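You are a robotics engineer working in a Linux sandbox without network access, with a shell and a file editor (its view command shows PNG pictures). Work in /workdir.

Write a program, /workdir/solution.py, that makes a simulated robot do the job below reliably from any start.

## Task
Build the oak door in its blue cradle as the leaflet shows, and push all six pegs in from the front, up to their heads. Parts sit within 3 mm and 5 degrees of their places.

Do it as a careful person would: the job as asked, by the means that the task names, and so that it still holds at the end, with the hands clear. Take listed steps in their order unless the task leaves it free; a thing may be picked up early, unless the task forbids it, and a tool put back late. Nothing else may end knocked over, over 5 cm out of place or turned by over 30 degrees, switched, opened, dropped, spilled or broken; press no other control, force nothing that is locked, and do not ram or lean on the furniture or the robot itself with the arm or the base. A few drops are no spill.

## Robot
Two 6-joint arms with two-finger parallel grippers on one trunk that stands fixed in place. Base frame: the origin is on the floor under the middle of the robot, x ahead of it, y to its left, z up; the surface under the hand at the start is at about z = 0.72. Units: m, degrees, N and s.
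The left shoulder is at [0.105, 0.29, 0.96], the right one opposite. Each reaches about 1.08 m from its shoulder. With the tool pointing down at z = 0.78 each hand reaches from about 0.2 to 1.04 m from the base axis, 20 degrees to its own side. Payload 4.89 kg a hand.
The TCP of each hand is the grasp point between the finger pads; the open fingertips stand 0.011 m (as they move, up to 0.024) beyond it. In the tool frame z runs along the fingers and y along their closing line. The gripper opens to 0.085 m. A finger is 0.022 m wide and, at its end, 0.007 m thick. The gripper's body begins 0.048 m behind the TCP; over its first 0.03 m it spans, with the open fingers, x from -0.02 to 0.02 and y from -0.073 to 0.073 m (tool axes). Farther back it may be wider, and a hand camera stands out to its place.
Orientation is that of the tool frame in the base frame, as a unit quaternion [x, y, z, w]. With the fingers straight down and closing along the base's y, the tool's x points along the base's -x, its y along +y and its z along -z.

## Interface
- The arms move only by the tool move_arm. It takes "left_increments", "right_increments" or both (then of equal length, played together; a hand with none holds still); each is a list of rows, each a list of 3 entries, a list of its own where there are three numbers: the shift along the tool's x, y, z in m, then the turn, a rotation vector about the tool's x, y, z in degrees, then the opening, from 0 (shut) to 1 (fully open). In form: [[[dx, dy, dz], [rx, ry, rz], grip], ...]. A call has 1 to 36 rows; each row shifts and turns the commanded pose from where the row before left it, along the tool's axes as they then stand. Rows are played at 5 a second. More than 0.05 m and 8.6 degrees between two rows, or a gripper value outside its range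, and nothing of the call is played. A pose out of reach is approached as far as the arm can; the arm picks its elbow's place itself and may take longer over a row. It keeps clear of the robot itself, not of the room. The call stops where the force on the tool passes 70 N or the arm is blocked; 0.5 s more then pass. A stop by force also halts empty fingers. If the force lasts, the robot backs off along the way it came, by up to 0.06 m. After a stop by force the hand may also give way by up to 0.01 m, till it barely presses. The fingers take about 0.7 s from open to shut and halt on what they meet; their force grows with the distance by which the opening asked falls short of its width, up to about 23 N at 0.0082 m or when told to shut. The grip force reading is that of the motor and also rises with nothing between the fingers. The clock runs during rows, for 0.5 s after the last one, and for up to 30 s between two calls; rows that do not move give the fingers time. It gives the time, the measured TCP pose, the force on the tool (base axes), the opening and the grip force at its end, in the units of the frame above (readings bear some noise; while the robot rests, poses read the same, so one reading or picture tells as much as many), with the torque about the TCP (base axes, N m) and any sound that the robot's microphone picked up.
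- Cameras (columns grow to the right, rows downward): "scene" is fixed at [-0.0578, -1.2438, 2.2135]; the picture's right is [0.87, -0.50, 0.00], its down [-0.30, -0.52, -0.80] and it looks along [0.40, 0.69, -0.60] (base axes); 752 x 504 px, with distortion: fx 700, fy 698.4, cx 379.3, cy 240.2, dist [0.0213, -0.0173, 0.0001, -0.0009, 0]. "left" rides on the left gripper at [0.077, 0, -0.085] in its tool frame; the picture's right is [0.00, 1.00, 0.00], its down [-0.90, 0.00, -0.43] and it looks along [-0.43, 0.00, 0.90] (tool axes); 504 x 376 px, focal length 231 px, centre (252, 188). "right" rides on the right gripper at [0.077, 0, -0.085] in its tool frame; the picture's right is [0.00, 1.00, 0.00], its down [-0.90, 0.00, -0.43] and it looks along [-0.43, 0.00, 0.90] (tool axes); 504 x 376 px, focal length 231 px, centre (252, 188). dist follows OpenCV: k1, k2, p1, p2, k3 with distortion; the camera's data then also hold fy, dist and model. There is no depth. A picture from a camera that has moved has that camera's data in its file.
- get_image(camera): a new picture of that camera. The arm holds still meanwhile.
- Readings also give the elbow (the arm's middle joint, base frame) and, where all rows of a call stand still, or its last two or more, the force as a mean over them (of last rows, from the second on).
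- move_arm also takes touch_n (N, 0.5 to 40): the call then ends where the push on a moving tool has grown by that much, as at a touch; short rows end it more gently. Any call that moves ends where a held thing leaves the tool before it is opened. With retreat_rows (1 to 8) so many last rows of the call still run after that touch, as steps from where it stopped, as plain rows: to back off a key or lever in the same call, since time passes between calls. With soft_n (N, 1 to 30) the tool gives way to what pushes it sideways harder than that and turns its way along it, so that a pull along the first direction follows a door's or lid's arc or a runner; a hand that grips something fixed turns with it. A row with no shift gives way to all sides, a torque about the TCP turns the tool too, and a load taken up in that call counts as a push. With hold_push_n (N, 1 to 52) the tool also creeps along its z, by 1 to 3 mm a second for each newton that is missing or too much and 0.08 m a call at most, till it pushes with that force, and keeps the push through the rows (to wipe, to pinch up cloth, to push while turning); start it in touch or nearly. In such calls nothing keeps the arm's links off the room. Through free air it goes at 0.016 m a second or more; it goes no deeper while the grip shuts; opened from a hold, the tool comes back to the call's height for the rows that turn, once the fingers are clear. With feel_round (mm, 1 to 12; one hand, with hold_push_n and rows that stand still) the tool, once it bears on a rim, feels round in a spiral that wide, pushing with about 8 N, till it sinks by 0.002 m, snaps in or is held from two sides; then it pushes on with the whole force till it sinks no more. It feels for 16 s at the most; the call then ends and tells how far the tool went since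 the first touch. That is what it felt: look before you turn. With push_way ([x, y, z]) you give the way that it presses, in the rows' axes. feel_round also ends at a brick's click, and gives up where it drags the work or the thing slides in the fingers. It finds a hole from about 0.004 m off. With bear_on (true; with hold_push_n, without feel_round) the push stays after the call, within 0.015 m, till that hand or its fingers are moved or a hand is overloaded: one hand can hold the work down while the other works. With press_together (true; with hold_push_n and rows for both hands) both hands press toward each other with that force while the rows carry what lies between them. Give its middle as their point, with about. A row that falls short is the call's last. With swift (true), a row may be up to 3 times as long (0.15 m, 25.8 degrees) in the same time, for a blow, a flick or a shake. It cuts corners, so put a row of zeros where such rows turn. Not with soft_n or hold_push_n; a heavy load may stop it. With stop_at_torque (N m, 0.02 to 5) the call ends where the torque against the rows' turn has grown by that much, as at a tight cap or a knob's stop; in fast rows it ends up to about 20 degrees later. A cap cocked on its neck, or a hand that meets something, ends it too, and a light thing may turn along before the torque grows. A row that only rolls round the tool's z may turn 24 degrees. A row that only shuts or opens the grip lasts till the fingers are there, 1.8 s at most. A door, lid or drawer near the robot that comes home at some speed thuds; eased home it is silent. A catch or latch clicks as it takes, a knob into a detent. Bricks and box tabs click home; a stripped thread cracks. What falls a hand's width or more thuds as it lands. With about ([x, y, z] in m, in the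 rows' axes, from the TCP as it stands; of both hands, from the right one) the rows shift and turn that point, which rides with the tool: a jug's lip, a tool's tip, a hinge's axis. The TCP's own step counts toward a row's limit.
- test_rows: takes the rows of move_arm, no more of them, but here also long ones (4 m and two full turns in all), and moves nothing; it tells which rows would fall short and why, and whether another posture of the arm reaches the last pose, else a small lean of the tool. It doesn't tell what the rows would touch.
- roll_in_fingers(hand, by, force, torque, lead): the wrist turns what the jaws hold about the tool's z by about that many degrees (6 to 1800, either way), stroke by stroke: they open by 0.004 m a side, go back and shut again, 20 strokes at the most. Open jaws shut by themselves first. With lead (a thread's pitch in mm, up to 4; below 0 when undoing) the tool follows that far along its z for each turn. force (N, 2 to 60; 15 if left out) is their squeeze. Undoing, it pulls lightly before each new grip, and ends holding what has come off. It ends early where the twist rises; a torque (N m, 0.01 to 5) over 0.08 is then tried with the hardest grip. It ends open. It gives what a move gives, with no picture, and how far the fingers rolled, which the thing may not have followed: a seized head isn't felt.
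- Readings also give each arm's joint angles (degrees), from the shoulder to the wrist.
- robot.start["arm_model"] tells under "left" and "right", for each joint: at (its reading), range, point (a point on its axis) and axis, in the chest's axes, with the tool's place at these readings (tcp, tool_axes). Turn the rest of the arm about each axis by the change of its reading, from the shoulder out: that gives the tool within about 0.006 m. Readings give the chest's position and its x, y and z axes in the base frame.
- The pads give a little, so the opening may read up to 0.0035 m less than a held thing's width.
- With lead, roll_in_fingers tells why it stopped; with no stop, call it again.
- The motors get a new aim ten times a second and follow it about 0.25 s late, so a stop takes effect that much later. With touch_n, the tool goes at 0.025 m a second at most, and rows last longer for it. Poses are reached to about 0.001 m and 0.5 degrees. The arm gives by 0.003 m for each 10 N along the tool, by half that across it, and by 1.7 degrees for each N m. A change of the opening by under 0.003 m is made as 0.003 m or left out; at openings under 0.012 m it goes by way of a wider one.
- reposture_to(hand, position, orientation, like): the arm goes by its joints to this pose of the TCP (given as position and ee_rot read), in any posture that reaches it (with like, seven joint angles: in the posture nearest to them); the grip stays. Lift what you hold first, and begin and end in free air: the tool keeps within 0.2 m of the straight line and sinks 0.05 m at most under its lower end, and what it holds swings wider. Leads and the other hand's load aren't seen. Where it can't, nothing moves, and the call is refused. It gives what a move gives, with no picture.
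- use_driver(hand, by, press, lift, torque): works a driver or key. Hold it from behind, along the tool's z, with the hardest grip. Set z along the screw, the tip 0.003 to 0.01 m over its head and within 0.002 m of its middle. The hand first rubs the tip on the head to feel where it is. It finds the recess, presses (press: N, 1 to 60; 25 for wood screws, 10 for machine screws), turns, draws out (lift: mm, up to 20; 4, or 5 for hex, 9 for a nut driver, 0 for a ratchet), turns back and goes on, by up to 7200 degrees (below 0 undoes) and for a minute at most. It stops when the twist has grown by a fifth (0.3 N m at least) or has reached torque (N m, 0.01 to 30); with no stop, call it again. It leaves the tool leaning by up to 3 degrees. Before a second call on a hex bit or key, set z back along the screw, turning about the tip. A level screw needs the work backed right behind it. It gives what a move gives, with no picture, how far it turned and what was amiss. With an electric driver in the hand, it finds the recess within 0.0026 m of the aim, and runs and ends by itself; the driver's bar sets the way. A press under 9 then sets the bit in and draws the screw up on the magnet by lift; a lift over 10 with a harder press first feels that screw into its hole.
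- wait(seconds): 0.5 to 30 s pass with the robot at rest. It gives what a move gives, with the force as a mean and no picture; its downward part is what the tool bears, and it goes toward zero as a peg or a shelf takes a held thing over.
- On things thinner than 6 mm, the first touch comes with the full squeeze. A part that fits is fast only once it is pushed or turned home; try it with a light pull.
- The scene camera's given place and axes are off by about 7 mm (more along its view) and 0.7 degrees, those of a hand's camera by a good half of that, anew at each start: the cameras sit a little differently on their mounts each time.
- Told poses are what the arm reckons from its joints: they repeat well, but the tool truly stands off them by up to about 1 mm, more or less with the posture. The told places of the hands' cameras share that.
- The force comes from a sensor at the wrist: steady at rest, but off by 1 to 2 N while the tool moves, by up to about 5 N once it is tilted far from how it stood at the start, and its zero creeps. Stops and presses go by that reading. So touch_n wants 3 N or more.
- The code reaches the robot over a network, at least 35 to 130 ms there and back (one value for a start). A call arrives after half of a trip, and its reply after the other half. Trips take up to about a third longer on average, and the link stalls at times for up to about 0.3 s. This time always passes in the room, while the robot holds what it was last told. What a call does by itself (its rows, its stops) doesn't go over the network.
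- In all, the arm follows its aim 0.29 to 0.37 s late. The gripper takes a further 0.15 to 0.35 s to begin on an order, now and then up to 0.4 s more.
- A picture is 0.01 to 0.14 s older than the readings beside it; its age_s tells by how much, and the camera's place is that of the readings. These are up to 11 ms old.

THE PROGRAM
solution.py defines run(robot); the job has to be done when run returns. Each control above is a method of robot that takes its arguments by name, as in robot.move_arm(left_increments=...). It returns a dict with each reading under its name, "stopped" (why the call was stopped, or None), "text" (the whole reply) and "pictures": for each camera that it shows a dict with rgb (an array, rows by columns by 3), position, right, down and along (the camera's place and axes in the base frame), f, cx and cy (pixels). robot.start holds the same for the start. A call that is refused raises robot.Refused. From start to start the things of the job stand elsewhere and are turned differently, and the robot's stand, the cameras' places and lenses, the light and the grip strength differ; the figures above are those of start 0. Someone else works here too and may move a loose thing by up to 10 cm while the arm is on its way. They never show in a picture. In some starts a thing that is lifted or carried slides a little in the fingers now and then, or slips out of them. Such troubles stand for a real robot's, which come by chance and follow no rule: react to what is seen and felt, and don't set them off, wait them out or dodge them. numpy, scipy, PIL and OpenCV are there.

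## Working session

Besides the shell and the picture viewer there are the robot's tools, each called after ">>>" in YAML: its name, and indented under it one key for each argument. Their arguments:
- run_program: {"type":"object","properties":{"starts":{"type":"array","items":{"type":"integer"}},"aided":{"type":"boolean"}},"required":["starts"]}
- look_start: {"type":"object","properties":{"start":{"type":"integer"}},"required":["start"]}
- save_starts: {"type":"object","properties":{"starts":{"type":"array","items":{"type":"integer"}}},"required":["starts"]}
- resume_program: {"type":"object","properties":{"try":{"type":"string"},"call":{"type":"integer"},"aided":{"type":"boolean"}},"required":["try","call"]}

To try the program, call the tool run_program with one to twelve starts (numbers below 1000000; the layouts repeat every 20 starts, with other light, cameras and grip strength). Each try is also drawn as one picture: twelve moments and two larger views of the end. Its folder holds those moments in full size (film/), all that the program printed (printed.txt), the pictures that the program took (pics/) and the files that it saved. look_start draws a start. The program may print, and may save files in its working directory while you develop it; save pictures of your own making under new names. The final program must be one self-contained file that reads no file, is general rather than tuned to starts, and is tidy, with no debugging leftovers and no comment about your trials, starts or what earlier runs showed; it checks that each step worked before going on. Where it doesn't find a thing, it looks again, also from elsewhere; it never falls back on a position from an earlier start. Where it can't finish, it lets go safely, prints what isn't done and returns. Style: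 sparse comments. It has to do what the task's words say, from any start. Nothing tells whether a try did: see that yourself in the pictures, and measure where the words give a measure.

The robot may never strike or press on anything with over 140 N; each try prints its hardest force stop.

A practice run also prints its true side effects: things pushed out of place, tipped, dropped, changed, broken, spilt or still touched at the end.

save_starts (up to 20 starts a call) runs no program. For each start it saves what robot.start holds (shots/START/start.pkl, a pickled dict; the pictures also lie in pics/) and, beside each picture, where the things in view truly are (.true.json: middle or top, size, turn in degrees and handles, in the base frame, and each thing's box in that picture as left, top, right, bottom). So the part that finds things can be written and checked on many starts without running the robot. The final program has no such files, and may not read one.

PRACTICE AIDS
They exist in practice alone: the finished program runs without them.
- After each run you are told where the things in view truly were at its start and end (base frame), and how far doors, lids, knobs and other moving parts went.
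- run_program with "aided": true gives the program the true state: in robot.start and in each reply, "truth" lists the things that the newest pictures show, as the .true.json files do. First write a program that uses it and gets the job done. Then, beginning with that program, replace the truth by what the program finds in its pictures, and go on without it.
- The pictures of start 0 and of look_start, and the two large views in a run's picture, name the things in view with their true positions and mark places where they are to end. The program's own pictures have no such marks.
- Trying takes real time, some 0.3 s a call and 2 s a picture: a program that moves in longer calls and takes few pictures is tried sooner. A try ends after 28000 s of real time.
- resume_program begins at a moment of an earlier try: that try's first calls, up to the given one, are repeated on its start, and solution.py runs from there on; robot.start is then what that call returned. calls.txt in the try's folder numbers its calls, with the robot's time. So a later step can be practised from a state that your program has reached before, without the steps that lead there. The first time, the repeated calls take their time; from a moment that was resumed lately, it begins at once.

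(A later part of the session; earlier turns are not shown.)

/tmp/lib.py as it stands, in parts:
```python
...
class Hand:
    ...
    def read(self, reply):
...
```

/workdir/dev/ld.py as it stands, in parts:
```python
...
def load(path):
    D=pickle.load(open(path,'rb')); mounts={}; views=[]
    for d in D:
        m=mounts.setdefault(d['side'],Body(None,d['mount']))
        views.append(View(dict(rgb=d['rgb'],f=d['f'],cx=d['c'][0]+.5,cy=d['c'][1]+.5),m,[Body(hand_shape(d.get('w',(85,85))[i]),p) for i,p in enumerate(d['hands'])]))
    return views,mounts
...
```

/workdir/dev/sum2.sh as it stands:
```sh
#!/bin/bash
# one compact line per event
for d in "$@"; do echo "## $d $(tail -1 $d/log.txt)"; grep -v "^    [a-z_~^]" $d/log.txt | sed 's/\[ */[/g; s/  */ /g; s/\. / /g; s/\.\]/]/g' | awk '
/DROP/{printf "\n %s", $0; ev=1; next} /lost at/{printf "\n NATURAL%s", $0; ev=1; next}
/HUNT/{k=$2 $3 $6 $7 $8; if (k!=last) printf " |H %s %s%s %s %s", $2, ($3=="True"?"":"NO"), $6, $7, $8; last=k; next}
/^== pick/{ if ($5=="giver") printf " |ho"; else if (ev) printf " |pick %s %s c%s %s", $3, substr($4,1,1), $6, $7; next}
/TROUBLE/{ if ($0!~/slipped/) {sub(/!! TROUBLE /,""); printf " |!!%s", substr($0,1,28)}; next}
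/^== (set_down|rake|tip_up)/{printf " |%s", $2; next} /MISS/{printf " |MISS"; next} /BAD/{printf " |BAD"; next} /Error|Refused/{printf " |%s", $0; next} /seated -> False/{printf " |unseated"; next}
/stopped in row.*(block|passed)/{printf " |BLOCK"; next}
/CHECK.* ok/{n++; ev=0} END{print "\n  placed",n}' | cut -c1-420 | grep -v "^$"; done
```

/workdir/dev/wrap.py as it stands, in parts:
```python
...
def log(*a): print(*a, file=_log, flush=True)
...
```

```bash
cd /workdir; bash dev/sum2.sh runs/027_start*
```

```text
## runs/027_start80 done real 525s
  placed 13
## runs/027_start81 done real 823s
 NATURAL #82 lost at [-5 -158 266] stopped in row 6 (left hand): the held thing left the tool; the commanded pose is now the measured one of 7 thud |H end [-65 -170 64] |pick end r c1.8 w45
 NATURAL #236 lost at [-120 16 336] stopped in row 13 (left hand): the held thing left the tool; the commanded pose is now the measured one of 15 thud |H stile [-162 26 11] |pick stile l c0.5 w45 |ho
 NATURAL #385 lost at [-206 153 43] stopped in row 17 (left hand): the held thing left the tool; the commanded pose is now the measured one of 18  |H peg [-159 114 6] |pick peg l c3.4 w10
 NATURAL #454 lost at [-78 2 247] stopped in row 12 (right hand): the held thing left the tool; the commanded pose is now the measured one of 13 thud |H peg [-194 7 5] |pick peg r c9.6 w10 |set_down
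  placed 13
## runs/027_start82 done real 823s
 NATURAL #30 lost at [-125 44 89] stopped in row 11 (left hand): the held thing left the tool; the commanded pose is now the measured one of 11  |H stile [-168 50 11] |pick stile l c2.2 w22 |ho |ho |ho |ho |BAD
 NATURAL #397 lost at [-84 162 226] stopped in row 11 (left hand): the held thing left the tool; the commanded pose is now the measured one of 13 thud |H peg [-191 165 6] |pick peg l c10.5 w10
  placed 13
## runs/027_start83 done real 759s
 |MISS |ho
 NATURAL #305 lost at [-74 -157 95] stopped in row 8 (left hand): the held thing left the tool; the commanded pose is now the measured one of 8  |H peg [-66 -159 6] |pick peg r c2.8 w10 |!!the upper right peg doesn't 
  placed 13
## runs/027_start84 done real 1317s
 |set_down |MISS |MISS |MISS |set_down |set_down |MISS |MISS |MISS |MISS |MISS |MISS |!!the upper centre peg doesn't |MISS |MISS |MISS |MISS |MISS |MISS |!!the upper centre peg doesn't |MISS |MISS |MISS |MISS |MISS |MISS |!!the upper centre peg doesn't |set_down |H peg [-199 116 4] |MISS |BAD |MISS |MISS |MISS |MISS |MISS |MISS |!!the upper right peg doesn't  |MISS |MISS |MISS |MISS |MISS |MISS |!!the upper right peg
  placed 13
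## runs/027_start85 done real 547s
  placed 13
## runs/027_start86 done real 534s
  placed 13
## runs/027_start87 done real 562s
 |MISS |MISS
  placed 13
## runs/027_start88 done real 885s
 NATURAL #211 lost at [-208 160 43] stopped in row 14 (left hand): the held thing left the tool; the commanded pose is now the measured one of 14  |H peg [-183 153 5] |pick peg l c8.8 w10 |set_down |set_down |MISS
 NATURAL #380 lost at [-216 -386 46] stopped in row 9 (left hand): the held thing left the tool; the commanded pose is now the measured one of 9  |H peg [-182 -387 6] |pick peg l c8.8 w10 |MISS |set_down |!!the fingers didn't close on  |H peg NO[-297 -365 16] |H peg [-297 -364 4]
  placed 13
## runs/027_start89 done real 536s
  placed 13
## runs/027_start90 done real 656s
 NATURAL #30 lost at [-102 -23 82] stopped in row 9 (left hand): the held thing left the tool; the commanded pose is now the measured one of 11  |H stile [-101 -22 23] |pick stile l c0.0 w22
 NATURAL #148 lost at [-113 0 267] stopped in row 14 (left hand): the held thing left the tool; the commanded pose is now the measured one of 14 thud |H centre [-169 84 38] |pick centre l c0.9 w45
  placed 13
## runs/027_start91 done real 291s
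 NATURAL #79 lost at [-71 -37 281] stopped in row 7 (left hand): the held thing left the tool; the commanded pose is now the measured one of 15 thud |H end [-160 102 11] |pick centre l c0.0 w45
 NATURAL #122 lost at [-115 1 267] stopped in row 15 (left hand): the held thing left the tool; the commanded pose is now the measured one of 15 thud |!!the left hand was stopped: s
  placed 2
```

```bash
cd /workdir; tail -42 runs/027_start91/log.txt | cut -c1-230
```

```text
   #78 t196 l n15 at [-57.9  64.  294.7] err [-0.4 -0.6  0.5] 0.2° F [ 0.1 -0.1 -1.4] w45.1  
!! TROUBLE the part slipped out of the fingers
   #79 lost at [-71. -37. 281.] stopped in row 7 (left hand): the held thing left the tool; the commanded pose is now the measured one of 15 thud
== take_stock real 224s
   #80 t201 l n14 at [-460.2  140.   390.3] err [ 0.5 -0.3  0.3] 0.2° F [ 0.4 -0.6 -0.1] w0.0  
   #81 t205 l n13 at [-191.9  374.1  331.4] err [-0.4  0.9 -0.7] 0.2° F [ 0.6 -1.4 -0.2] w0.0  
   #83 t207 l n7 at [-195.9  199.2  324. ] err [-0.   0.3 -0.2] 0.3° F [ 0.2 -1.  -0.4] w0.0  
   #85 t210 l n9 at [-135.    -3.8  325.8] err [ 0.4  0.4 -0.2] 0.3° F [ 0.4 -0.7 -0.3] w0.0  
   #87 t212 l n7 at [-200.8 -140.1  323.3] err [-0.2  0.3  0.4] 0.2° F [-0.1 -0.3 -1.4] w0.0  
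   #89 t216 l n15 at [-105.   266.4  373.4] err [ 1.1 -0.1 -1. ] 0.1° F [ 0.3 -1.2 -0.9] w0.0  
   #91 t218 l n8 at [-188.4  408.5  393.3] err [ 0.2  0.8 -0.2] 0.4° F [ 0.1 -0.9 -0.4] w0.0  
   #93 t222 l n14 at [-460.2  139.5  389.7] err [ 0.5 -0.8 -0.3] 0.3° F [ 0.7 -0.3 -0.3] w0.0  
   #94 t226 r n15 at [-128.  -511.7  360.8] err [-0.3  0.6 -0.4] 0.1° F [ 0.  -0.7  2.1] w20.0  
   #96 t228 r n9 at [-224.3 -311.7  392. ] err [-0.4 -0.3  1. ] 0.2° F [ 1.1 -1.   2.1] w20.0  
   #98 t231 r n8 at [-258.2 -279.2  349.7] err [ 0.   0.1 -0.2] 0.3° F [ 1.9 -0.7  1.7] w20.0  
   #100 t233 r n7 at [-287.2 -210.   452.8] err [ 0.3 -0.3  0.5] 0.3° F [ 1.4 -0.6  1.7] w20.0  
   #102 t236 r n10 at [-185.4 -430.7  348.1] err [0.2 0.2 0.3] 0.2° F [0.9 0.  1.5] w20.0  
  HUNT end True tour 2 [-160.  102.   11.] up [ 1.    0.03 -0.  ] sup 0.67 agree 0.95
   #104 t249 r n14 at [-459.9 -739.   390.8] err [0.6 0.7 0.8] 0.4° F [ 0.3  0.2 -0.1] w20.0  
   #105 t252 l n13 at [-177.4  138.9  153.6] err [0.5 0.  0.9] 0.2° F [ 0.4 -0.9  0. ] w0.0  
   #107 t256 l n14 at [-199.8   90.1  153.4] err [-0.2 -0.   0.7] 0.3° F [ 0.1 -1.2 -1.4] w0.0  
   #109 t259 l n12 at [-459.8  139.3  390.4] err [ 0.9 -1.   0.4] 0.3° F [-0.1 -0.3 -0.7] w0.0  
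   #110 t266 r n30 at [-170.9   64.7  156.2] err [ 2.6 -1.6  0.1] 0.3° F [ 0.3 -1.   2.1] w20.0  
   #112 t269 r n11 at [-221.3   86.6  187.6] err [ 0.3 -0.3  0.9] 0.1° F [ 1.9 -0.7  2. ] w20.0  
== pick centre left  cost 0.0 w45 z [ 0.5  -0.01 -0.87] cam [-0.87  0.01 -0.5 ] real 276s
   #114 t278 r n30 at [-460.1 -739.6  391.1] err [0.4 0.1 1.1] 0.2° F [ 0.7 -0.1  0.1] w20.0  
   #115 t282 l n16 at [ -5.7 291.6 195.7] err [0.5 1.  0.9] 0.2° F [-0.3 -1.1 -1. ] w61.2  
  fit010 centre [ 20.2 290.  103.4   0.   -0.1  -0.8] moved [-0.1 -0.3  0.2 -0.1 -0.   0. ] sup [[0.71, 61.44]]
   #117 t284 l n4 at [ -1.1 290.4 185.4] err [-0.4  0.1  0.1] 0.2° F [-0.4 -0.8 -0.9] w61.2  
   #118 t287 l n9 at [ 15.9 290.5 156.4] err [-0.4  0.4  0.3] 0.2° F [ 0.  -1.3 -1.2] w61.2 {'touch_n': 8} 
   #119 t289 l n4 at [ 15.9 290.5 156.6] err [-0.4  0.4  0.5] 0.1° F [-0.2 -1.  -0.8] w45.1  
   #120 t292 l n11 at [ 15.9 290.8 204. ] err [-0.4  0.7 -0.1] 0.1° F [ 0.1 -1.4 -2.2] w45.1 {'touch_n': 20} 
== place centre rail left z [ 0.5  -0.   -0.87] cam [-0.87  0.   -0.5 ]
   #121 t294 l n8 at [-114.4  290.9  204.2] err [-0.1  0.1  0.2] 0.2° F [ 0.2 -0.8 -2.3] w45.1  
!! TROUBLE the part slipped out of the fingers
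   #122 lost at [-115.    1.  267.] stopped in row 15 (left hand): the held thing left the tool; the commanded pose is now the measured one of 15 thud
== take_stock real 288s
   #123 t299 l n3 at [-115.6    1.   279.4] err [ -0.2   0.2 -20.6] 0.0° F [ 0.3 -1.4 -1.3] w0.0  stopped in row 1 (left hand): the held thing left the tool; the commanded pose is now the 
!! TROUBLE the left hand was stopped: stopped in row 1 (left hand): the held thing left the tool; the commanded pose is now the measured one
   #124 t301 l n3 at [-115.5    1.   300.3] err [ 0.1 -0.   0.3] 0.0° F [-0.1 -1.1 -1.1] w0.0  
   #125 t304 l n13 at [-460.4  140.7  390.3] err [0.3 0.4 0.3] 0.3° F [ 0.4 -0.2 -0.2] w0.0  
done real 291s
```

```bash
cd /workdir; grep -n "== \|INSERT\|CHECK\|TROUBLE\|slid" runs/027_start84/log.txt | sed -n '28,150p' | cut -c1-170
```

```text
132:  CHECK centre rail ok [ 0.3 -0.3  0.4  0.  -0.1 -0.2]
133:== pick panel right  cost 6.4 w14 z [ 0.   -0.57 -0.82] cam [ 0.    0.82 -0.57] real 253s
144:== place left panel right z [-0.    0.57 -0.82] cam [ 0.   -0.82 -0.57]
150:  slid [-0. -0.  0.] views 2
156:  INSERT left panel ok goal [  0.2  78.7 159.6] part [ -0.2  80.8 161.3]
157:== looks_seated real 288s
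158:  slid [-2.   0.   1.2] views 2
164:  CHECK left panel ok [ 0.3  1.7  1.1 -0.1 -0.2  0.1]
165:== pick panel right  cost 3.0 w14 z [ 0.01 -0.21 -0.98] cam [-0.   -0.98  0.21] real 295s
175:== place right panel right z [-0.    0.21 -0.98] cam [-0.    0.98  0.21]
180:  slid [ 2. -4. -0.] views 2
186:  INSERT right panel ok goal [  0.4 -78.3 159.6] part [  0.6 -78.  162. ]
187:== looks_seated real 325s
188:  slid [ 0.  0. -0.] views 2
194:  CHECK right panel ok [ 0.2  0.5  1.  -0.2 -0.1  0. ]
195:== pick stile right  cost 2.1 w22 z [ 0.06 -0.57 -0.82] cam [ 0.07 -0.82  0.57] real 332s
210:== place upper stile right z [-0.    0.58 -0.82] cam [-0.    0.82  0.58]
215:  slid [-0.  0. -0.] views 2
220:  INSERT upper stile ok goal [  0.2   0.1 247.6] part [ -0.3   0.4 247.6]
221:== looks_seated real 373s
222:  slid [ 2. -0. -0.] views 2
228:  CHECK upper stile ok [ 0.2 -0.2 -1.6 -0.   0.1  0.1]
229:== pick peg right  cost 2.4 w10 z [ 0.5  -0.   -0.87] cam [-0.87  0.   -0.5 ] real 379s
239:== place lower left peg right z [ 0.44  0.   -0.9 ] cam [-0.9  -0.   -0.44]
242:  slid [  4.5   4.  -18. ] views 1
244:== set_down real 393s
250:== pick peg right  cost 5.1 w10 z [-0.44 -0.   -0.9 ] cam [ 0.9   0.   -0.44] real 404s
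258:== place lower left peg right z [ 0.43  0.   -0.9 ] cam [-0.9  -0.   -0.43]
261:  slid [-0.  -0.   2.8] views 1
270:  INSERT lower left peg MISS goal [ -8.3 157.9  78.2] part [-34.9 158.3  78.5]
274:  slid [ 0.  0. -0.] views 1
283:  INSERT lower left peg MISS goal [ -8.4 157.7  78.1] part [-35.1 157.9  77.5]
287:  slid [0.  0.5 0. ] views 1
296:  INSERT lower left peg MISS goal [ -8.3 157.7  78.2] part [-34.9 158.1  76.6]
300:  slid [ 0.  0. -0.] views 1
310:  INSERT lower left peg ok goal [ -8.5 157.6  78.1] part [-11.9 158.3  80.3]
314:  CHECK lower left peg ok [ 0.9  0.9 -0.  -0.   0.  -0. ]
315:== pick peg right  cost 2.4 w10 z [ 0.5   0.   -0.87] cam [-0.87 -0.   -0.5 ] real 466s
323:== place lower centre peg right z [ 0.44  0.   -0.9 ] cam [-0.9  -0.   -0.44]
326:  slid [  4.5   5.  -16.6] views 1
328:== set_down real 475s
335:== pick peg right  cost 6.5 w10 z [-0.37 -0.   -0.93] cam [ 0.93  0.   -0.37] real 486s
343:== place lower centre peg right z [ 0.38  0.   -0.92] cam [-0.92 -0.   -0.38]
346:  slid [ 3.   2.  -4.1] views 1
348:== set_down real 495s
355:== pick peg right  cost 10.0 w10 z [-0.44 -0.   -0.9 ] cam [ 0.9   0.01 -0.44] real 506s
363:== place lower centre peg right z [ 0.44  0.   -0.9 ] cam [-0.9  -0.   -0.44]
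366:  slid [-0.5 -0.5  2.8] views 1
374:  INSERT lower centre peg ok goal [-8.6 -0.1 78.3] part [-8.2  0.5 78.8]
378:  CHECK lower centre peg ok [ 1.1  0.4 -0.1 -0.  -0.  -0. ]
379:== pick peg right  cost 2.4 w10 z [ 0.5  -0.   -0.87] cam [-0.87 -0.   -0.5 ] real 528s
387:== place lower right peg right z [ 0.43  0.   -0.9 ] cam [-0.9  -0.   -0.43]
390:  slid [-0.5  0.   2.8] views 1
398:  INSERT lower right peg ok goal [  -8.2 -157.3   78.3] part [  -5.  -157.2   78.2]
402:  CHECK lower right peg ok [ 1.   0.  -0.1 -0.  -0.   0. ]
403:== pick peg right  cost 2.5 w10 z [ 0.5   0.   -0.87] cam [-0.87 -0.   -0.5 ] real 547s
411:== place upper left peg right z [ 0.43  0.   -0.9 ] cam [-0.9  -0.   -0.43]
414:  slid [  4.5   5.5 -18. ] views 1
416:== place upper centre peg right z [ 0.13  0.   -0.99] cam [-0.99 -0.   -0.13]
418:  slid [ 0.  -0.5  5.5] views 1
427:  INSERT upper centre peg MISS goal [ -8.5   0.1 242.3] part [-24.5   0.2 242.8]
431:  slid [ 0.  -0.5 -1.4] views 1
438:  INSERT upper centre peg MISS goal [ -8.5   0.2 242.4] part [-24.6  -0.  242.9]
442:  slid [-0.5 -0.5  1.4] views 1
453:  INSERT upper centre peg MISS goal [ -8.4   0.2 242.3] part [-24.8  -0.  241.2]
457:  slid [-0.5 -0.5  0. ] views 1
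467:  INSERT upper centre peg MISS goal [ -8.5   0.3 242.3] part [-10.6   0.4 244.5]
471:  slid [ 0.  -0.5 -2.8] views 1
478:  INSERT upper centre peg MISS goal [ -8.3   0.2 242.3] part [-24.8   1.6 241.7]
482:  slid [ 0. -1.  0.] views 1
491:  INSERT upper centre peg MISS goal [ -8.6   0.1 242.3] part [-25.3  -1.2 241.7]
494:!! TROUBLE the upper centre peg doesn't go in
495:== place upper centre peg right z [ 0.16 -0.   -0.99] cam [-0.99 -0.   -0.16]
497:  slid [ 0.  -1.  -1.4] views 1
504:  INSERT upper centre peg MISS goal [ -8.4   0.2 242.2] part [-25.5   0.1 242.6]
508:  slid [-0.  -0.5  1.4] views 1
515:  INSERT upper centre peg MISS goal [ -8.4   0.2 242.2] part [-25.5   0.5 242.9]
519:  slid [-0.  -0.5  0. ] views 1
526:  INSERT upper centre peg MISS goal [ -8.4   0.2 242.3] part [-26.4   0.3 240.3]
530:  slid [-0. -1.  0.] views 1
537:  INSERT upper centre peg MISS goal [ -8.3   0.1 242.4] part [-25.7   0.6 244. ]
541:  slid [ 0.  -0.5 -0. ] views 1
548:  INSERT upper centre peg MISS goal [ -8.5   0.2 242.3] part [-26.6   2.3 242.3]
552:  slid [-0. -1.  0.] views 1
561:  INSERT upper centre peg MISS goal [ -8.4   0.1 242.3] part [-27.1  -1.4 242.3]
564:!! TROUBLE the upper centre peg doesn't go in
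565:== place upper centre peg right z [ 0.16 -0.   -0.99] cam [-0.99 -0.01 -0.16]
567:  slid [-0.5 -0.5  0. ] views 1
574:  INSERT upper centre peg MISS goal [ -8.5   0.2 242.3] part [-27.    0.2 241.4]
578:  slid [ 0. -1. -0.] views 1
585:  INSERT upper centre peg MISS goal [ -8.5   0.1 242.4] part [-27.1   0.9 241.5]
589:  slid [ 0.  -0.5  0. ] views 1
598:  INSERT upper centre peg MISS goal [ -8.5   0.1 242.3] part [-27.8   0.9 240.6]
602:  slid [-0.5 -0.5  0. ] views 1
613:  INSERT upper centre peg MISS goal [ -8.4   0.2 242.3] part [-27.1   0.3 243.1]
617:  slid [-0.5 -0.5  0. ] views 1
624:  INSERT upper centre peg MISS goal [ -8.4   0.2 242.3] part [-27.1   2.3 241.6]
628:  slid [ 0.  -0.5  0. ] views 1
637:  INSERT upper centre peg MISS goal [ -8.5   0.2 242.3] part [-27.   -0.7 242.9]
640:!! TROUBLE the upper centre peg doesn't go in
641:== set_down real 836s
647:== take_stock real 845s
670:== pick peg right  cost 10.7 w10 z [-0.2 -0.4 -0.9] cam [ 0.47  0.76 -0.44] real 891s
678:== place upper left peg right z [ 0.44  0.   -0.9 ] cam [-0.9  -0.   -0.44]
681:  slid [-0.5 -0.5  2.8] views 1
689:  INSERT upper left peg ok goal [ -8.4 157.5 242.3] part [  3.1 157.9 243.5]
693:  CHECK upper left peg ok [ 0.5  0.4 -0.5 -0.  -0.   0. ]
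694:== pick peg right  cost 2.6 w10 z [ 0.5   0.   -0.87] cam [-0.87 -0.01 -0.5 ] real 918s
703:== place upper centre peg right z [ 0.43  0.   -0.9 ] cam [-0.9  -0.   -0.43]
706:  slid [ 2.   2.5 -4.1] views 1
716:  INSERT upper centre peg ok goal [ -8.2   0.  242.7] part [  1.    0.4 242.7]
720:  CHECK upper centre peg ok [-0.5  0.7 -0.2 -0.   0.   0. ]
721:== pick peg right  cost 2.7 w10 z [ 0.5  -0.   -0.87] cam [-0.87 -0.   -0.5 ] real 949s
730:== place upper right peg right z [ 0.44  0.   -0.9 ] cam [-0.9  -0.   -0.44]
733:  slid [  4.    5.5 -15.2] views 1
742:  INSERT upper right peg MISS goal [  -8.2 -157.4  242.4] part [ -22.1 -156.9  242.1]
746:  slid [-0.5  0.   2.8] views 1
758:  INSERT upper right peg ok goal [  -8.3 -157.5  242.3] part [  -7.3 -157.1  242.8]
762:  CHECK upper right peg BAD [-11.9   0.3   0.2  -0.   -0.   -0. ]
763:== pick peg right  cost 1.2 w10 z [ 0.44 -0.   -0.9 ] cam [-0.9  -0.   -0.44] real 993s
772:== place upper right peg right z [ 0.44  0.   -0.9 ] cam [-0.9  -0.   -0.44]
774:  slid [  3.5   3.  -11. ] views 1
783:  INSERT upper right peg MISS goal [  -8.5 -157.5  242.2] part [ -25.9 -157.5  242.9]
```

```bash
cd /workdir; sed -n '229,270p;379,427p' runs/027_start84/log.txt | cut -c1-200; sed -n '783,1000p' runs/027_start84/log.txt | grep "== \|INSERT\|CHECK\|TROUBLE\|slid" | cut -c1-120 | tail -22
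```

```text
== pick peg right  cost 2.4 w10 z [ 0.5  -0.   -0.87] cam [-0.87  0.   -0.5 ] real 379s
   #206 t461 l n24 at [-509.9  590.6  391.2] err [-0.2  0.4  0.3] 0.4° F [ 0.6  0.3 -0.2] w20.0  
   #207 t464 r n11 at [-190.   -15.1  411.6] err [ 0.3 -0.2 -0.5] 0.2° F [-1.3 -0.3  0.2] w40.4  
   #208 t467 r n13 at [-200.7 -235.    88.4] err [-0.7  0.4  0.6] 0.2° F [ 0.1 -0.5  1.4] w40.4  
   #209 t469 r n4 at [-200.7 -235.    88.4] err [-0.2  0.1  0.2] 0.1° F [ 0.2 -0.7  1.4] w21.6  
  fit029 peg [-149.5 -234.7   33.6   -0.    -4.1   -0.1] moved [-0.2 -0.3 -0.2 -0.  -0.   0. ] sup [[0.62, 8.69]]
   #211 t471 r n5 at [-194.4 -234.9   77.7] err [ 0.2 -0.3 -0.1] 0.2° F [-0.4  0.1  1.7] w21.6  
   #212 t473 r n9 at [-177.5 -234.2   48.7] err [0.2 0.4 0.1] 0.2° F [-0.7 -0.4  1.8] w21.6 {'touch_n': 8} 
   #213 t475 r n4 at [-177.5 -234.3   48.7] err [0.2 0.3 0.1] 0.3° F [-0.6 -0.8  1.7] w10.4  
   #214 t478 r n9 at [-215.2 -234.4   46. ] err [ 0.5  0.3 -0.1] 0.3° F [0.4 0.3 1.1] w10.4 {'touch_n': 20} 
== place lower left peg right z [ 0.44  0.   -0.9 ] cam [-0.9  -0.   -0.44]
   #215 t481 r n10 at [-197.7  -51.9   81.7] err [-0.   0.4 -0. ] 0.4° F [-0.3 -0.8  0.9] w10.4  
   #216 t484 r n11 at [-207.3  160.    40.8] err [-0.4  0.  -1.3] 0.2° F [-0.5 -0.8  0.7] w10.4  
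  slid [  4.5   4.  -18. ] views 1
  fit030 peg [-183.   159.9   24.3   -0.1  -17.8   -0. ] moved [-0.  -0.1  0.  -0.  -0.  -0. ] sup [[0.29, 7.1]]
== set_down real 393s
   #218 t492 r n29 at [-265.3  164.2   73.5] err [-0.9 -0.7 -0.7] 0.5° F [-0.5 -1.  -0.6] w10.4  
   #219 t494 r n9 at [-264.1  164.8   34.1] err [ 0.3 -0.1 -0.1] 0.1° F [-1.  -1.2  0.7] w10.4 {'touch_n': 5} 
   #220 t495 r n10 at [-264.2  165.1   33.4] err [ 0.2  0.2 14.2] 0.1° F [-1.3 -1.2 -0.3] w10.4 {'touch_n': 4} stopped in row 3 (right hand): the force on the tool changed by as much as was asked; the
   #221 t497 r n4 at [-264.2  165.1   33.5] err [0.  0.  0.1] 0.0° F [-1.1 -1.4 -0.4] w22.4  
   #222 t499 r n7 at [-258.1  165.    78.3] err [-0.3 -0.1  0.4] 0.0° F [-1.  -1.2 -0.3] w22.4  
== pick peg right  cost 5.1 w10 z [-0.44 -0.   -0.9 ] cam [ 0.9   0.   -0.44] real 404s
   #223 t501 r n5 at [-236.1  165.2   67.9] err [-0.6 -0.   0.3] 0.3° F [-1.2 -1.7 -0.3] w22.4  
   #224 t503 r n4 at [-236.1  165.3   68. ] err [-0.1  0.1  0.2] 0.1° F [-1.2 -1.8 -0.4] w22.4  
  fit031 peg [-277.2  165.3   10.    -0.1    0.  -179.9] moved [ 0.2  0.1 -0.3 -0.  -0.  -0. ] sup [[0.55, 10.6]]
   #226 t504 r n4 at [-235.3  164.8   58. ] err [-0.  -0.5  0.8] 0.3° F [-0.9 -1.6  0. ] w22.4  
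   #227 t506 r n9 at [-249.8  165.1   27.4] err [ 0.3 -0.2  0.5] 0.5° F [-0.5 -2.2  1.1] w22.4 {'touch_n': 8} 
   #228 t508 r n4 at [-249.8  165.1   27.6] err [ 0.3 -0.2  0.7] 0.5° F [-1.2 -1.8  0.6] w10.4  
   #229 t511 r n11 at [-249.7  165.1   74.7] err [ 0.4 -0.2 -0.2] 0.5° F [-0.8 -1.5 -0.8] w10.4 {'touch_n': 20} 
== place lower left peg right z [ 0.43  0.   -0.9 ] cam [-0.9  -0.   -0.43]
   #230 t516 r n16 at [-212.7  170.4   78.1] err [ 0.2  0.5 -0.1] 0.5° F [-1.  -1.5  0. ] w10.4  
   #231 t520 r n16 at [-207.5  160.3   43.2] err [-0.1  0.3  0.5] 0.1° F [-0.5 -0.4  0.7] w10.4  
  slid [-0.  -0.   2.8] views 1
  fit032 peg [-180.2  160.3   24.8    0.1    2.7   -0. ] moved [ 0.1 -0.   0.3 -0.  -0.1 -0. ] sup [[0.37, 6.5]]
   #233 t522 r n8 at [-74.2 157.5  94.9] err [ 0.5  0.  -0.2] 0.2° F [-0.6 -0.4  1.4] w10.4  
  fit033 stile [ 0.2  0.4 72.6  0.   0.  -0. ] moved [ 0.2  0.4  0.1  0.   0.  -0. ] sup [[0.6, 16.87]]
   #235 t523 r n3 at [-74.3 157.6  94.8] err [ 0.1 -0.2 -0.7] 0.2° F [-0.7 -0.1  1.2] w10.4 {'touch_n': 6} 
   #236 t525 r n7 at [-63.3 157.5  94.8] err [-0.9 -0.3 -0.7] 0.2° F [-3.3 -0.7  1.1] w10.4 {'touch_n': 6} 
   #237 t527 r n4 at [-69.6 158.7  95.6] err [ 0.1  0.6 -0.4] 0.3° F [-0.2 -0.6  1.4] w10.4  
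   #238 t529 r n5 at [-63.2 158.   95.8] err [-1.5 -0.1 -0.2] 0.3° F [-1.  -0.2  1.1] w10.4 {'touch_n': 6} stopped in row 5 (right hand): the force on the tool changed by as much as was asked; the 
   #239 t530 r n14 at [-62.9 158.3  96. ] err [-29.5   0.3   0.2] 0.3° F [-0.4  0.1  1. ] w10.4 {'touch_n': 6} stopped in row 3 (right hand): the force on the tool changed by as much as was asked; the
  INSERT lower left peg MISS goal [ -8.3 157.9  78.2] part [-34.9 158.3  78.5]
== pick peg right  cost 2.4 w10 z [ 0.5  -0.   -0.87] cam [-0.87 -0.   -0.5 ] real 528s
   #330 t694 r n11 at [-201.6 -310.8   86.9] err [-1.6  0.5 -0.4] 0.3° F [0.2 0.1 1.6] w22.4  
   #331 t696 r n4 at [-201.6 -310.9   87. ] err [-0.4  0.  -0. ] 0.2° F [ 0.3 -0.2  1.5] w22.4  
  fit049 peg [-148.2 -311.    33.5   -0.    -4.1   -0. ] moved [ 0.   0.3  0.2 -0.  -0.  -0. ] sup [[0.66, 7.58]]
   #333 t697 r n5 at [-193.3 -311.2   77.9] err [ 0.1 -0.2  0.2] 0.2° F [-0.3 -0.4  0.9] w22.4  
   #334 t700 r n9 at [-177.1 -311.3   48.6] err [-0.7 -0.3  0.1] 0.2° F [-0.6  0.3  1.4] w22.4 {'touch_n': 8} 
   #335 t701 r n4 at [-177.1 -311.3   48.6] err [-0.7 -0.3  0.1] 0.4° F [-0.5  0.4  1.5] w10.4  
   #336 t704 r n9 at [-214.8 -311.3   45.8] err [-0.4 -0.3 -0.2] 0.3° F [ 0.2 -0.3  1.6] w10.4 {'touch_n': 20} 
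== place lower right peg right z [ 0.43  0.   -0.9 ] cam [-0.9  -0.   -0.43]
   #337 t706 r n6 at [-206.9 -237.4  102.7] err [-0.5 -0.9 -0.3] 0.3° F [-0.2 -0.7  1.4] w10.4  
   #338 t708 r n6 at [-208. -160.   42.] err [-0.3  0.  -0.1] 0.5° F [-0.1 -0.5  1.4] w10.4  
  slid [-0.5  0.   2.8] views 1
  fit050 peg [-179.9 -159.9   24.5    0.4    2.4   -0.1] moved [ 0.2  0.   0.5  0.  -0.6  0. ] sup [[0.34, 6.03]]
   #340 t710 r n8 at [ -75.7 -157.1   95.1] err [0.  0.4 0.7] 0.1° F [-0.8  0.1  0.4] w10.4  
  fit051 stile [ 0.3  0.2 72.8 -0.  -0.   0. ] moved [ 0.3  0.2  0.3 -0.  -0.   0. ] sup [[0.5, 10.71]]
   #342 t712 r n3 at [ -75.3 -156.3   94.8] err [-0.2  0.9  0.1] 0.1° F [-0.9 -0.1  0.9] w10.4 {'touch_n': 6} 
   #343 t714 r n7 at [ -63.  -156.8   94.8] err [0.1 0.4 0.1] 0.1° F [-0.8 -0.4  1.1] w10.4 {'touch_n': 6} 
   #344 t717 r n14 at [ -34.9 -156.6   94.8] err [-0.7  0.6  0.1] 0.1° F [-0.3 -0.1  1.1] w10.4 {'touch_n': 6} 
   #345 t718 r n3 at [ -33.9 -157.1   94.6] err [-0.5  0.1 -0.1] 0.1° F [-0.6  0.5  0.9] w10.4 {'touch_n': 10} 
  INSERT lower right peg ok goal [  -8.2 -157.3   78.3] part [  -5.  -157.2   78.2]
   #346 t720 r n4 at [ -34.  -157.    94.6] err [-0.6  0.2 -0.1] 0.1° F [-0.4 -0.2  1. ] w22.4  
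   #347 t722 r n7 at [ -54.2 -156.3  134.2] err [ 0.1  0.9 -0.3] 0.1° F [-0.2 -0.2  0.8] w22.4  
  fit052 peg [  -7.8 -157.2   77.9   -0.    -0.     0. ] moved [-0.6  0.1 -0.4 -0.  -0.   0. ] sup [[0.0, 0.0], [0.68, 7.84]]
  CHECK lower right peg ok [ 1.   0.  -0.1 -0.  -0.   0. ]
== pick peg right  cost 2.5 w10 z [ 0.5   0.   -0.87] cam [-0.87 -0.   -0.5 ] real 547s
   #350 t725 r n9 at [-200.7 -349.5   88. ] err [-0.6 -0.   0.4] 0.2° F [-0.1  0.   1.3] w22.4  
   #351 t727 r n4 at [-200.6 -349.3   88. ] err [-0.   0.2  0.1] 0.0° F [0.1 0.3 1.3] w22.4  
  fit053 peg [-149.6 -349.1   33.4    0.1   -4.1    0.2] moved [-0.1  0.1 -0.2  0.  -0.  -0. ] sup [[0.55, 7.31]]
   #353 t728 r n4 at [-194.2 -349.6   77.3] err [ 0.4 -0.3 -0.4] 0.2° F [-0.4  0.   1.3] w22.4  
   #354 t731 r n9 at [-177.4 -349.    48.2] err [ 0.3  0.2 -0.3] 0.2° F [-0.6  0.   1.5] w22.4 {'touch_n': 8} 
   #355 t733 r n4 at [-177.3 -349.1   48.2] err [ 0.4  0.1 -0.3] 0.4° F [-0.2 -0.4  1.1] w10.4  
   #356 t736 r n9 at [-215.3 -349.5   45.4] err [ 0.4 -0.3 -0.6] 0.4° F [0.  0.4 1. ] w10.4 {'touch_n': 20} 
== place upper left peg right z [ 0.43  0.   -0.9 ] cam [-0.9  -0.   -0.43]
   #357 t738 r n8 at [-214.8 -219.5  105.7] err [ 0.2 -0.3  0.3] 0.5° F [-0.2  0.   0.6] w10.4  
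   #358 t742 r n18 at [-206.4  160.6   41.5] err [ 0.2  0.6 -0.2] 0.1° F [ 0.2 -0.4  0.3] w10.4  
  slid [  4.5   5.5 -18. ] views 1
  fit054 peg [-181.9  160.5   23.8   -0.   -18.    -0. ] moved [-0.1 -0.  -0.2 -0.   0.1  0. ] sup [[0.36, 8.86]]
== place upper centre peg right z [ 0.13  0.   -0.99] cam [-0.99 -0.   -0.13]
   #360 t745 r n9 at [-197.3   -0.1   49.7] err [ 0.6 -0.1  0.4] 0.1° F [-0.8  0.2 -0.4] w10.4  
  slid [ 0.  -0.5  5.5] views 1
  fit055 peg [-180.3   -0.2   24.4   -0.1    5.3   -0. ] moved [ 0.  -0.   0.1  0.  -0.3  0. ] sup [[0.43, 9.89]]
   #362 t748 r n13 at [-66.6  -0.4 265.4] err [-0.9 -0.5 -0.2] 0.1° F [-0.7 -0.3  0.2] w10.4  
  fit056 stile [-0.1 -0.  72.6  0.   0.3 -0. ] moved [-0.1 -0.   0.1  0.   0.3 -0. ] sup [[0.61, 57.97]]
   #364 t750 r n3 at [-66.2   0.6 267.1] err [-0.7 -0.1  0.7] 0.5° F [-0.1 -0.2 -0.3] w10.4 {'touch_n': 6} 
   #365 t752 r n7 at [-54.6   0.9 266.9] err [-1.1  0.2  0.5] 0.5° F [-0.6 -0.5  0.3] w10.4 {'touch_n': 6} 
   #366 t753 r n4 at [-60.9   0.7 266.6] err [-0.4  0.2  0.5] 0.3° F [-0.6 -0.3  0.1] w10.4  
   #367 t755 r n5 at [-53.2   0.6 266.7] err [-0.7  0.1  0.6] 0.3° F [-0.9 -0.4 -0.3] w10.4 {'touch_n': 6} 
   #368 t757 r n20 at [-43.4   0.8 267. ] err [-33.4   0.3   0.9] 0.2° F [-2.8 -0.3  0. ] w10.4 {'touch_n': 6} stopped in row 7 (right hand): the force on the tool changed by as much as was asked; the
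  INSERT upper centre peg MISS goal [ -8.5   0.1 242.3] part [-24.5   0.2 242.8]
  INSERT upper right peg MISS goal [  -8.3 -157.2  242.3] part [ -25.9 -157.1  244.6]
  slid [-0.5 -0.5  1.4] views 1
  INSERT upper right peg MISS goal [  -8.2 -157.3  242.3] part [ -26.5 -155.6  243.1]
  slid [-0.5  0.  -1.4] views 1
  INSERT upper right peg MISS goal [  -8.2 -157.3  242.3] part [ -26.1 -158.6  242.7]
!! TROUBLE the upper right peg doesn't go in
== place upper right peg right z [ 0.1   0.   -0.99] cam [-0.99 -0.   -0.1 ]
  slid [-0.5 -0.  -0. ] views 1
  INSERT upper right peg MISS goal [  -8.3 -157.1  242.3] part [ -25.9 -156.8  243.3]
  slid [ 0.  -0.5  0. ] views 1
  INSERT upper right peg MISS goal [  -8.2 -157.2  242.4] part [ -26.  -157.7  243. ]
  slid [-0.5 -0.5 -0. ] views 1
  INSERT upper right peg MISS goal [  -8.3 -157.3  242.3] part [ -26.1 -156.7  241.3]
  slid [ 0.  -0.5 -0. ] views 1
  INSERT upper right peg MISS goal [  -8.3 -157.2  242.3] part [ -26.  -156.7  244.7]
  slid [-0.5 -0.5  1.4] views 1
  INSERT upper right peg MISS goal [  -8.3 -157.3  242.2] part [ -26.8 -155.3  242.1]
  slid [-0.5  0.  -1.4] views 1
  INSERT upper right peg MISS goal [  -8.2 -157.1  242.3] part [ -26.5 -158.1  241.6]
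!! TROUBLE the upper right peg doesn't go in
== set_down real 1212s
== take_stock real 1220s
```

```bash
cd /workdir; for d in runs/027_start* runs/024_start*; do echo -n "$d: "; awk '/^== pick peg/{p=1; h=$4; next} p&&/slid/{gsub(/[][]/,""); printf "%s(%s,%s,%s) ", substr(h,1,1),$2,$3,$4; p=0}END{print ""}' $d/log.txt; done
```

```text
runs/027_start80: l(-1.,-0.5,2.8) l(-1.,0.,2.8) l(-2.,-1.,2.8) l(-1.,-0.5,2.8) l(-0.5,0.,2.8) l(-0.5,-0.5,1.4) 
runs/027_start81: l(-0.,-0.5,1.4) r(-0.,0.,0.) r(-0.5,-0.,1.4) l(-1.,-0.5,2.8) r(-0.5,0.,1.4) r(-0.,-0.5,1.4) r(-0.5,-0.,1.4) 
runs/027_start82: l(-1.,-0.5,2.8) l(0.,0.5,0.) l(-0.,-0.,-0.) l(-0.,0.,-0.) l(0.,-0.,1.4) l(-0.5,0.,1.4) l(-0.,0.,1.4) 
runs/027_start83: l(-0.5,-0.,1.4) l(-1.,0.,1.4) l(0.,0.,-0.) r(-0.5,-0.5,1.4) l(-1.,-0.5,2.8) l(-0.5,0.,1.4) l(-0.5,-0.,1.4) l(-0.5,0.,-0.) 
runs/027_start84: r(4.5,4.,-18.) r(-0.,-0.,2.8) r(4.5,5.,-16.6) r(3.,2.,-4.1) r(-0.5,-0.5,2.8) r(-0.5,0.,2.8) r(4.5,5.5,-18.) r(-0.5,-0.5,2.8) r(2.,2.5,-4.1) r(4.,5.5,-15.2) r(3.5,3.,-11.) r(-0.5,-0.5,1.4) 
runs/027_start85: l(-0.5,0.,1.4) l(-0.5,-0.,1.4) l(0.,0.5,-0.) l(-0.5,-0.5,2.8) l(-0.5,-0.5,1.4) l(-0.5,-0.5,2.8) 
runs/027_start86: l(-1.,-1.,2.8) l(0.,-0.5,1.4) r(-0.5,-0.5,1.4) l(-1.,-1.5,4.1) l(2.,1.5,-4.1) r(0.,-0.5,1.4) 
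runs/027_start87: l(-1.,-1.,2.8) l(-0.,-0.,1.4) l(0.,-0.,1.4) l(0.,0.,1.4) l(-0.5,-0.5,2.8) l(-0.,-0.,1.4) 
runs/027_start88: l(-0.5,0.,1.4) l(2.5,2.,-6.9) l(-0.5,-0.,0.) l(4.5,5.5,-18.) l(-0.,1.,1.4) l(2.,1.5,-6.9) l(-0.5,-0.,1.4) l(4.,5.5,-18.) l(-0.5,-0.,2.8) 
runs/027_start89: l(-0.5,-0.,1.4) l(-0.5,-0.5,1.4) l(0.,0.,1.4) l(-2.,0.5,2.8) l(-0.,0.,1.4) l(0.,0.5,-0.) 
runs/027_start90: l(-0.5,0.,2.8) l(0.,0.,1.4) r(-0.5,-0.5,1.4) l(-0.5,-0.5,1.4) l(-0.,-0.5,1.4) r(-1.,-0.5,4.1) 
runs/027_start91: 
runs/024_start40: l(0.,0.,0.) l(-0.,-0.,-0.) l(-0.,0.,-0.) l(-1.,-1.,2.8) l(0.,0.,0.) l(-0.5,0.,0.) l(-0.5,-0.,1.4) l(-0.5,0.,1.4) 
runs/024_start41: l(-0.5,-0.,1.4) l(-0.5,0.,1.4) r(-0.5,-0.5,1.4) l(-0.5,-0.5,1.4) r(-1.,-0.5,1.4) r(-0.,-0.,-0.) 
runs/024_start43: l(-0.5,-0.,1.4) l(2.,1.,-4.1) l(0.,0.,-2.8) l(0.,-0.,0.) l(-1.,-1.,4.1) l(-1.,-0.5,2.8) l(-1.,-1.,4.1) 
runs/024_start44: r(0.,-0.5,-0.) r(-0.,-0.,1.4) r(2.,1.5,-4.1) r(0.5,0.5,-4.1) r(-0.5,-0.5,0.) r(-0.,1.,0.) r(-1.,0.,1.4) r(0.,1.,0.) r(-0.,-0.,0.) 
```

```bash
cd /workdir/runs/027_start84; python3 - <<'E'
import cv2,numpy as np,pickle
ims=[]
for n in (30,50,54,55,56,57):
    im=cv2.imread('fit%03d_0.jpg'%n); raw=pickle.load(open('fit%03d.pkl'%n,'rb'))['views'][0]['rgb'][:,:,::-1]
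    raw=cv2.rotate(cv2.resize(raw,None,fx=2,fy=2,interpolation=cv2.INTER_CUBIC),cv2.ROTATE_180)
    c=lambda i: cv2.resize(i[60:330,420:590],None,fx=1.5,fy=1.5)
    ims.append(np.vstack([c(im),c(raw)]))
cv2.imwrite('/tmp/z.png',np.hstack(ims))
E
```

```text
(no output)
```

View /tmp/z.png

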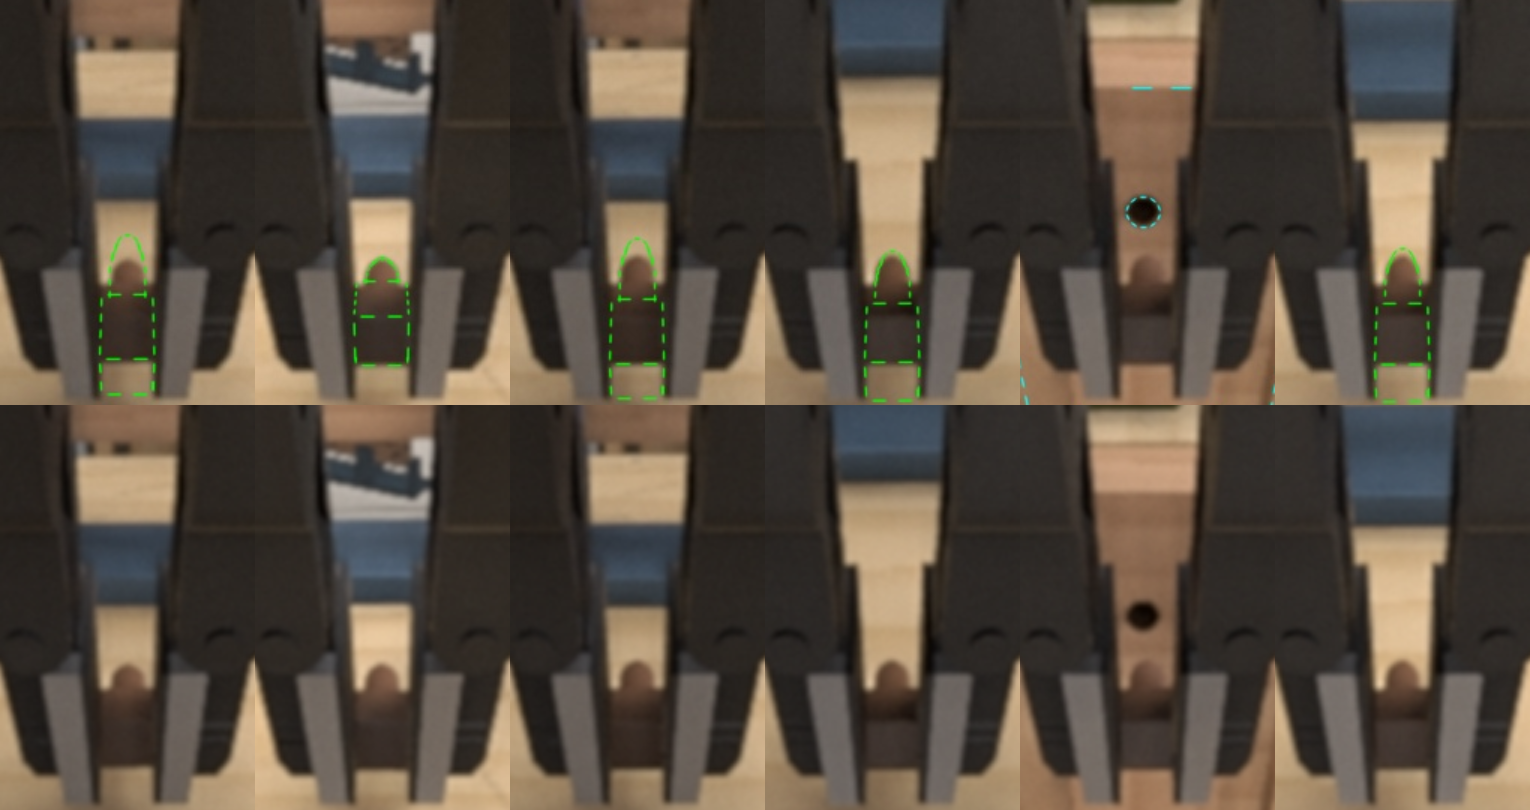

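```bash
cd /workdir; cat dev/ld.py; cat > dev/pg.py <<'E'
exec(open('/workdir/dev/ld.py').read())
import glob,re
def cases():
    out=[]
    for d in sorted(glob.glob('/workdir/runs/02[1-9]_start*')+glob.glob('/workdir/runs/03*_start*')):
        if not os.path.exists(d+'/log.txt'): continue
        L=open(d+'/log.txt').read().split('\n'); fresh=False
        for i,l in enumerate(L):
            if l.startswith('== pick'): fresh=True
            if l.startswith('  slid') and 'views 1' in l and ' peg ' in L[i+1]:
                s=[float(x) for x in re.findall(r'-?\d+\.\d*',l)[:3]]
                nxt=next((m for m in L[i+1:] if 'INSERT' in m or m.startswith('==')),'')
                out.append((d,int(L[i+1].split()[0][3:]),s,fresh,' ok ' in nxt)); fresh=False
    return out
if __name__=='__main__':
    c=cases(); print(len(c),sum(x[3] for x in c),sum(x[3] and x[4] for x in c))
    for x in c:
        if x[3] and (abs(x[2][2])>5 or abs(x[2][0])>2 or abs(x[2][1])>2 or not x[4]): print(x[0][-11:],*x[1:])
E
python3 dev/pg.py
```

```text
exec(open('/tmp/lib.py').read())
import pickle,time,sys,glob,json,os
sys.path.insert(0,'/workdir/dev'); from show import tile
np.set_printoptions(suppress=True,linewidth=200,precision=2)
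OFF={0:(0,0),1:(-50,-250),15:(-50,-250),2:(-50,-50),11:(-50,-50),3:(0,-100),4:(0,-500),5:(-150,50),13:(0,-200),19:(0,-200),**{k:(-50,-150) for k in (6,10,16,17)}}
def trueC(k):
    o=OFF.get(k%20,(0,0)); return shift(890+o[0],350+o[1],720)
def load(path):
    D=pickle.load(open(path,'rb')); mounts={}; views=[]
    for d in D:
        m=mounts.setdefault(d['side'],Body(None,d['mount']))
        views.append(View(dict(rgb=d['rgb'],f=d['f'],cx=d['c'][0]+.5,cy=d['c'][1]+.5),m,[Body(hand_shape(d.get('w',(85,85))[i]),p) for i,p in enumerate(d['hands'])]))
    return views,mounts
def draw(view,bodies,sc=2,crop=(0,0,504,300),scene=None):
    im=cv2.resize(view.image.astype(np.uint8)[:,:,::-1],None,fx=sc,fy=sc,interpolation=cv2.INTER_CUBIC)
    for b in bodies:
        P=apply(b.pose,b.shape.points); D=b.shape.steps@b.pose[:3,:3].T
        ok=view.shows(P,scene or bodies) if b is not view.hand else np.ones(len(P),bool)
        a,c=[(view.project(P[ok]+q*.3*D[ok])+.5)*sc-.5 for q in (-1,1)]
        for p,q in zip(a,c): cv2.line(im,tuple((p*16).astype(int)),tuple((q*16).astype(int)),(0,255,0),1,cv2.LINE_AA,4)
    return cv2.rotate(im[int(crop[1]*sc):int(crop[3]*sc),int(crop[0]*sc):int(crop[2]*sc)],cv2.ROTATE_180)
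def loadfit(path):
    d=pickle.load(open(path,'rb')); M={}
    V=[View(dict(rgb=v['rgb'],f=v['f'],cx=v['c'][0]+.5,cy=v['c'][1]+.5),M.setdefault(v['side'],Body(None,v['mount'])),[Body(hand_shape(w),p) for w,p in zip(v['w'],v['hands'])]) for v in d['views']]
    return V,[Body(globals()[n] if n else None,p) for n,p in d['bodies']],d
def zoom(view,bodies,scene,centre,half=(55,40),sc=6):
    im=cv2.resize(view.image.astype(np.uint8)[:,:,::-1],None,fx=sc,fy=sc,interpolation=cv2.INTER_CUBIC)
    for i,b in enumerate(bodies):
        P,D=view.outline(b,scene); a,c=[(view.project(P+q*.25*D)+.5)*sc-.5 for q in (-1,1)]
        for p,q in zip(a,c): cv2.line(im,tuple((p*16).astype(int)),tuple((q*16).astype(int)),(0,255,0) if i==0 else (255,255,0),1,cv2.LINE_AA,4)
    c=view.project(centre)*sc
    return cv2.rotate(cv2.getRectSubPix(im,(int(2*half[0]*sc),int(2*half[1]*sc)),tuple(map(float,c))),cv2.ROTATE_180)
def loadstate(run,call=None,robot=None):
    k=int(run.split('start')[1])%20; f=sorted(glob.glob(f'/workdir/runs/{run}/state*.pkl'))
    st=pickle.load(open(f[-1] if call is None else f'/workdir/runs/{run}/state{call:03d}.pkl','rb'))
    class R: pass
    r=R(); r.start=pickle.load(open(f'/workdir/shots/{k}/start.pkl','rb')); job=Job(r); job.seen=True; job.cradle.pose=np.array(st['cradle'])
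    mk=lambda L:[Body(globals()[n],np.array(p)) for n,p in L]
    job.loose,job.racks=mk(st['loose']),mk(st['racks']); job.placed={s:Body(s.shape,np.array(st['placed'][s.name])) for s in STEPS if s.name in st['placed']}
    for h,d in zip(job.hands,st['hands']):
        h.mount.pose=np.array(d['mount']); h.aim=h.pose=np.array(d['aim']); h.opening=d['opening']; h.width=max(h.opening,10); h.brink=d['brink']; h.angles=h.chain.joints(h.pose)
        if d['load'] is not None: h.load=job.loose[d['load']]; h.hold=np.array(d['hold'])
    return job
180 137 116
024_start40 42 [-1.0, -1.0, 2.8] True False
024_start40 53 [-0.5, -0.0, 1.4] True False
024_start44 40 [-0.0, -0.0, 1.4] True False
024_start44 50 [-0.5, -0.5, 0.0] True False
025_start42 50 [0.0, 0.0, 0.0] True False
027_start81 50 [-0.5, 0.0, 1.4] True False
027_start82 51 [-0.0, 0.0, -0.0] True False
027_start83 41 [0.0, 0.0, -0.0] True False
027_start84 30 [4.5, 4.0, -18.0] True False
027_start84 32 [-0.0, -0.0, 2.8] True False
027_start84 42 [4.5, 5.0, -16.6] True False
027_start84 44 [3.0, 2.0, -4.1] True False
027_start84 54 [4.5, 5.5, -18.0] True False
027_start84 96 [2.0, 2.5, -4.1] True True
027_start84 100 [4.0, 5.5, -15.2] True False
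027_start84 106 [3.5, 3.0, -11.0] True False
027_start87 42 [0.0, 0.0, 1.4] True False
027_start87 48 [-0.5, -0.5, 2.8] True False
027_start88 35 [2.5, 2.0, -6.9] True False
027_start88 41 [4.5, 5.5, -18.0] True False
027_start88 47 [2.0, 1.5, -6.9] True False
027_start88 58 [4.0, 5.5, -18.0] True False
```

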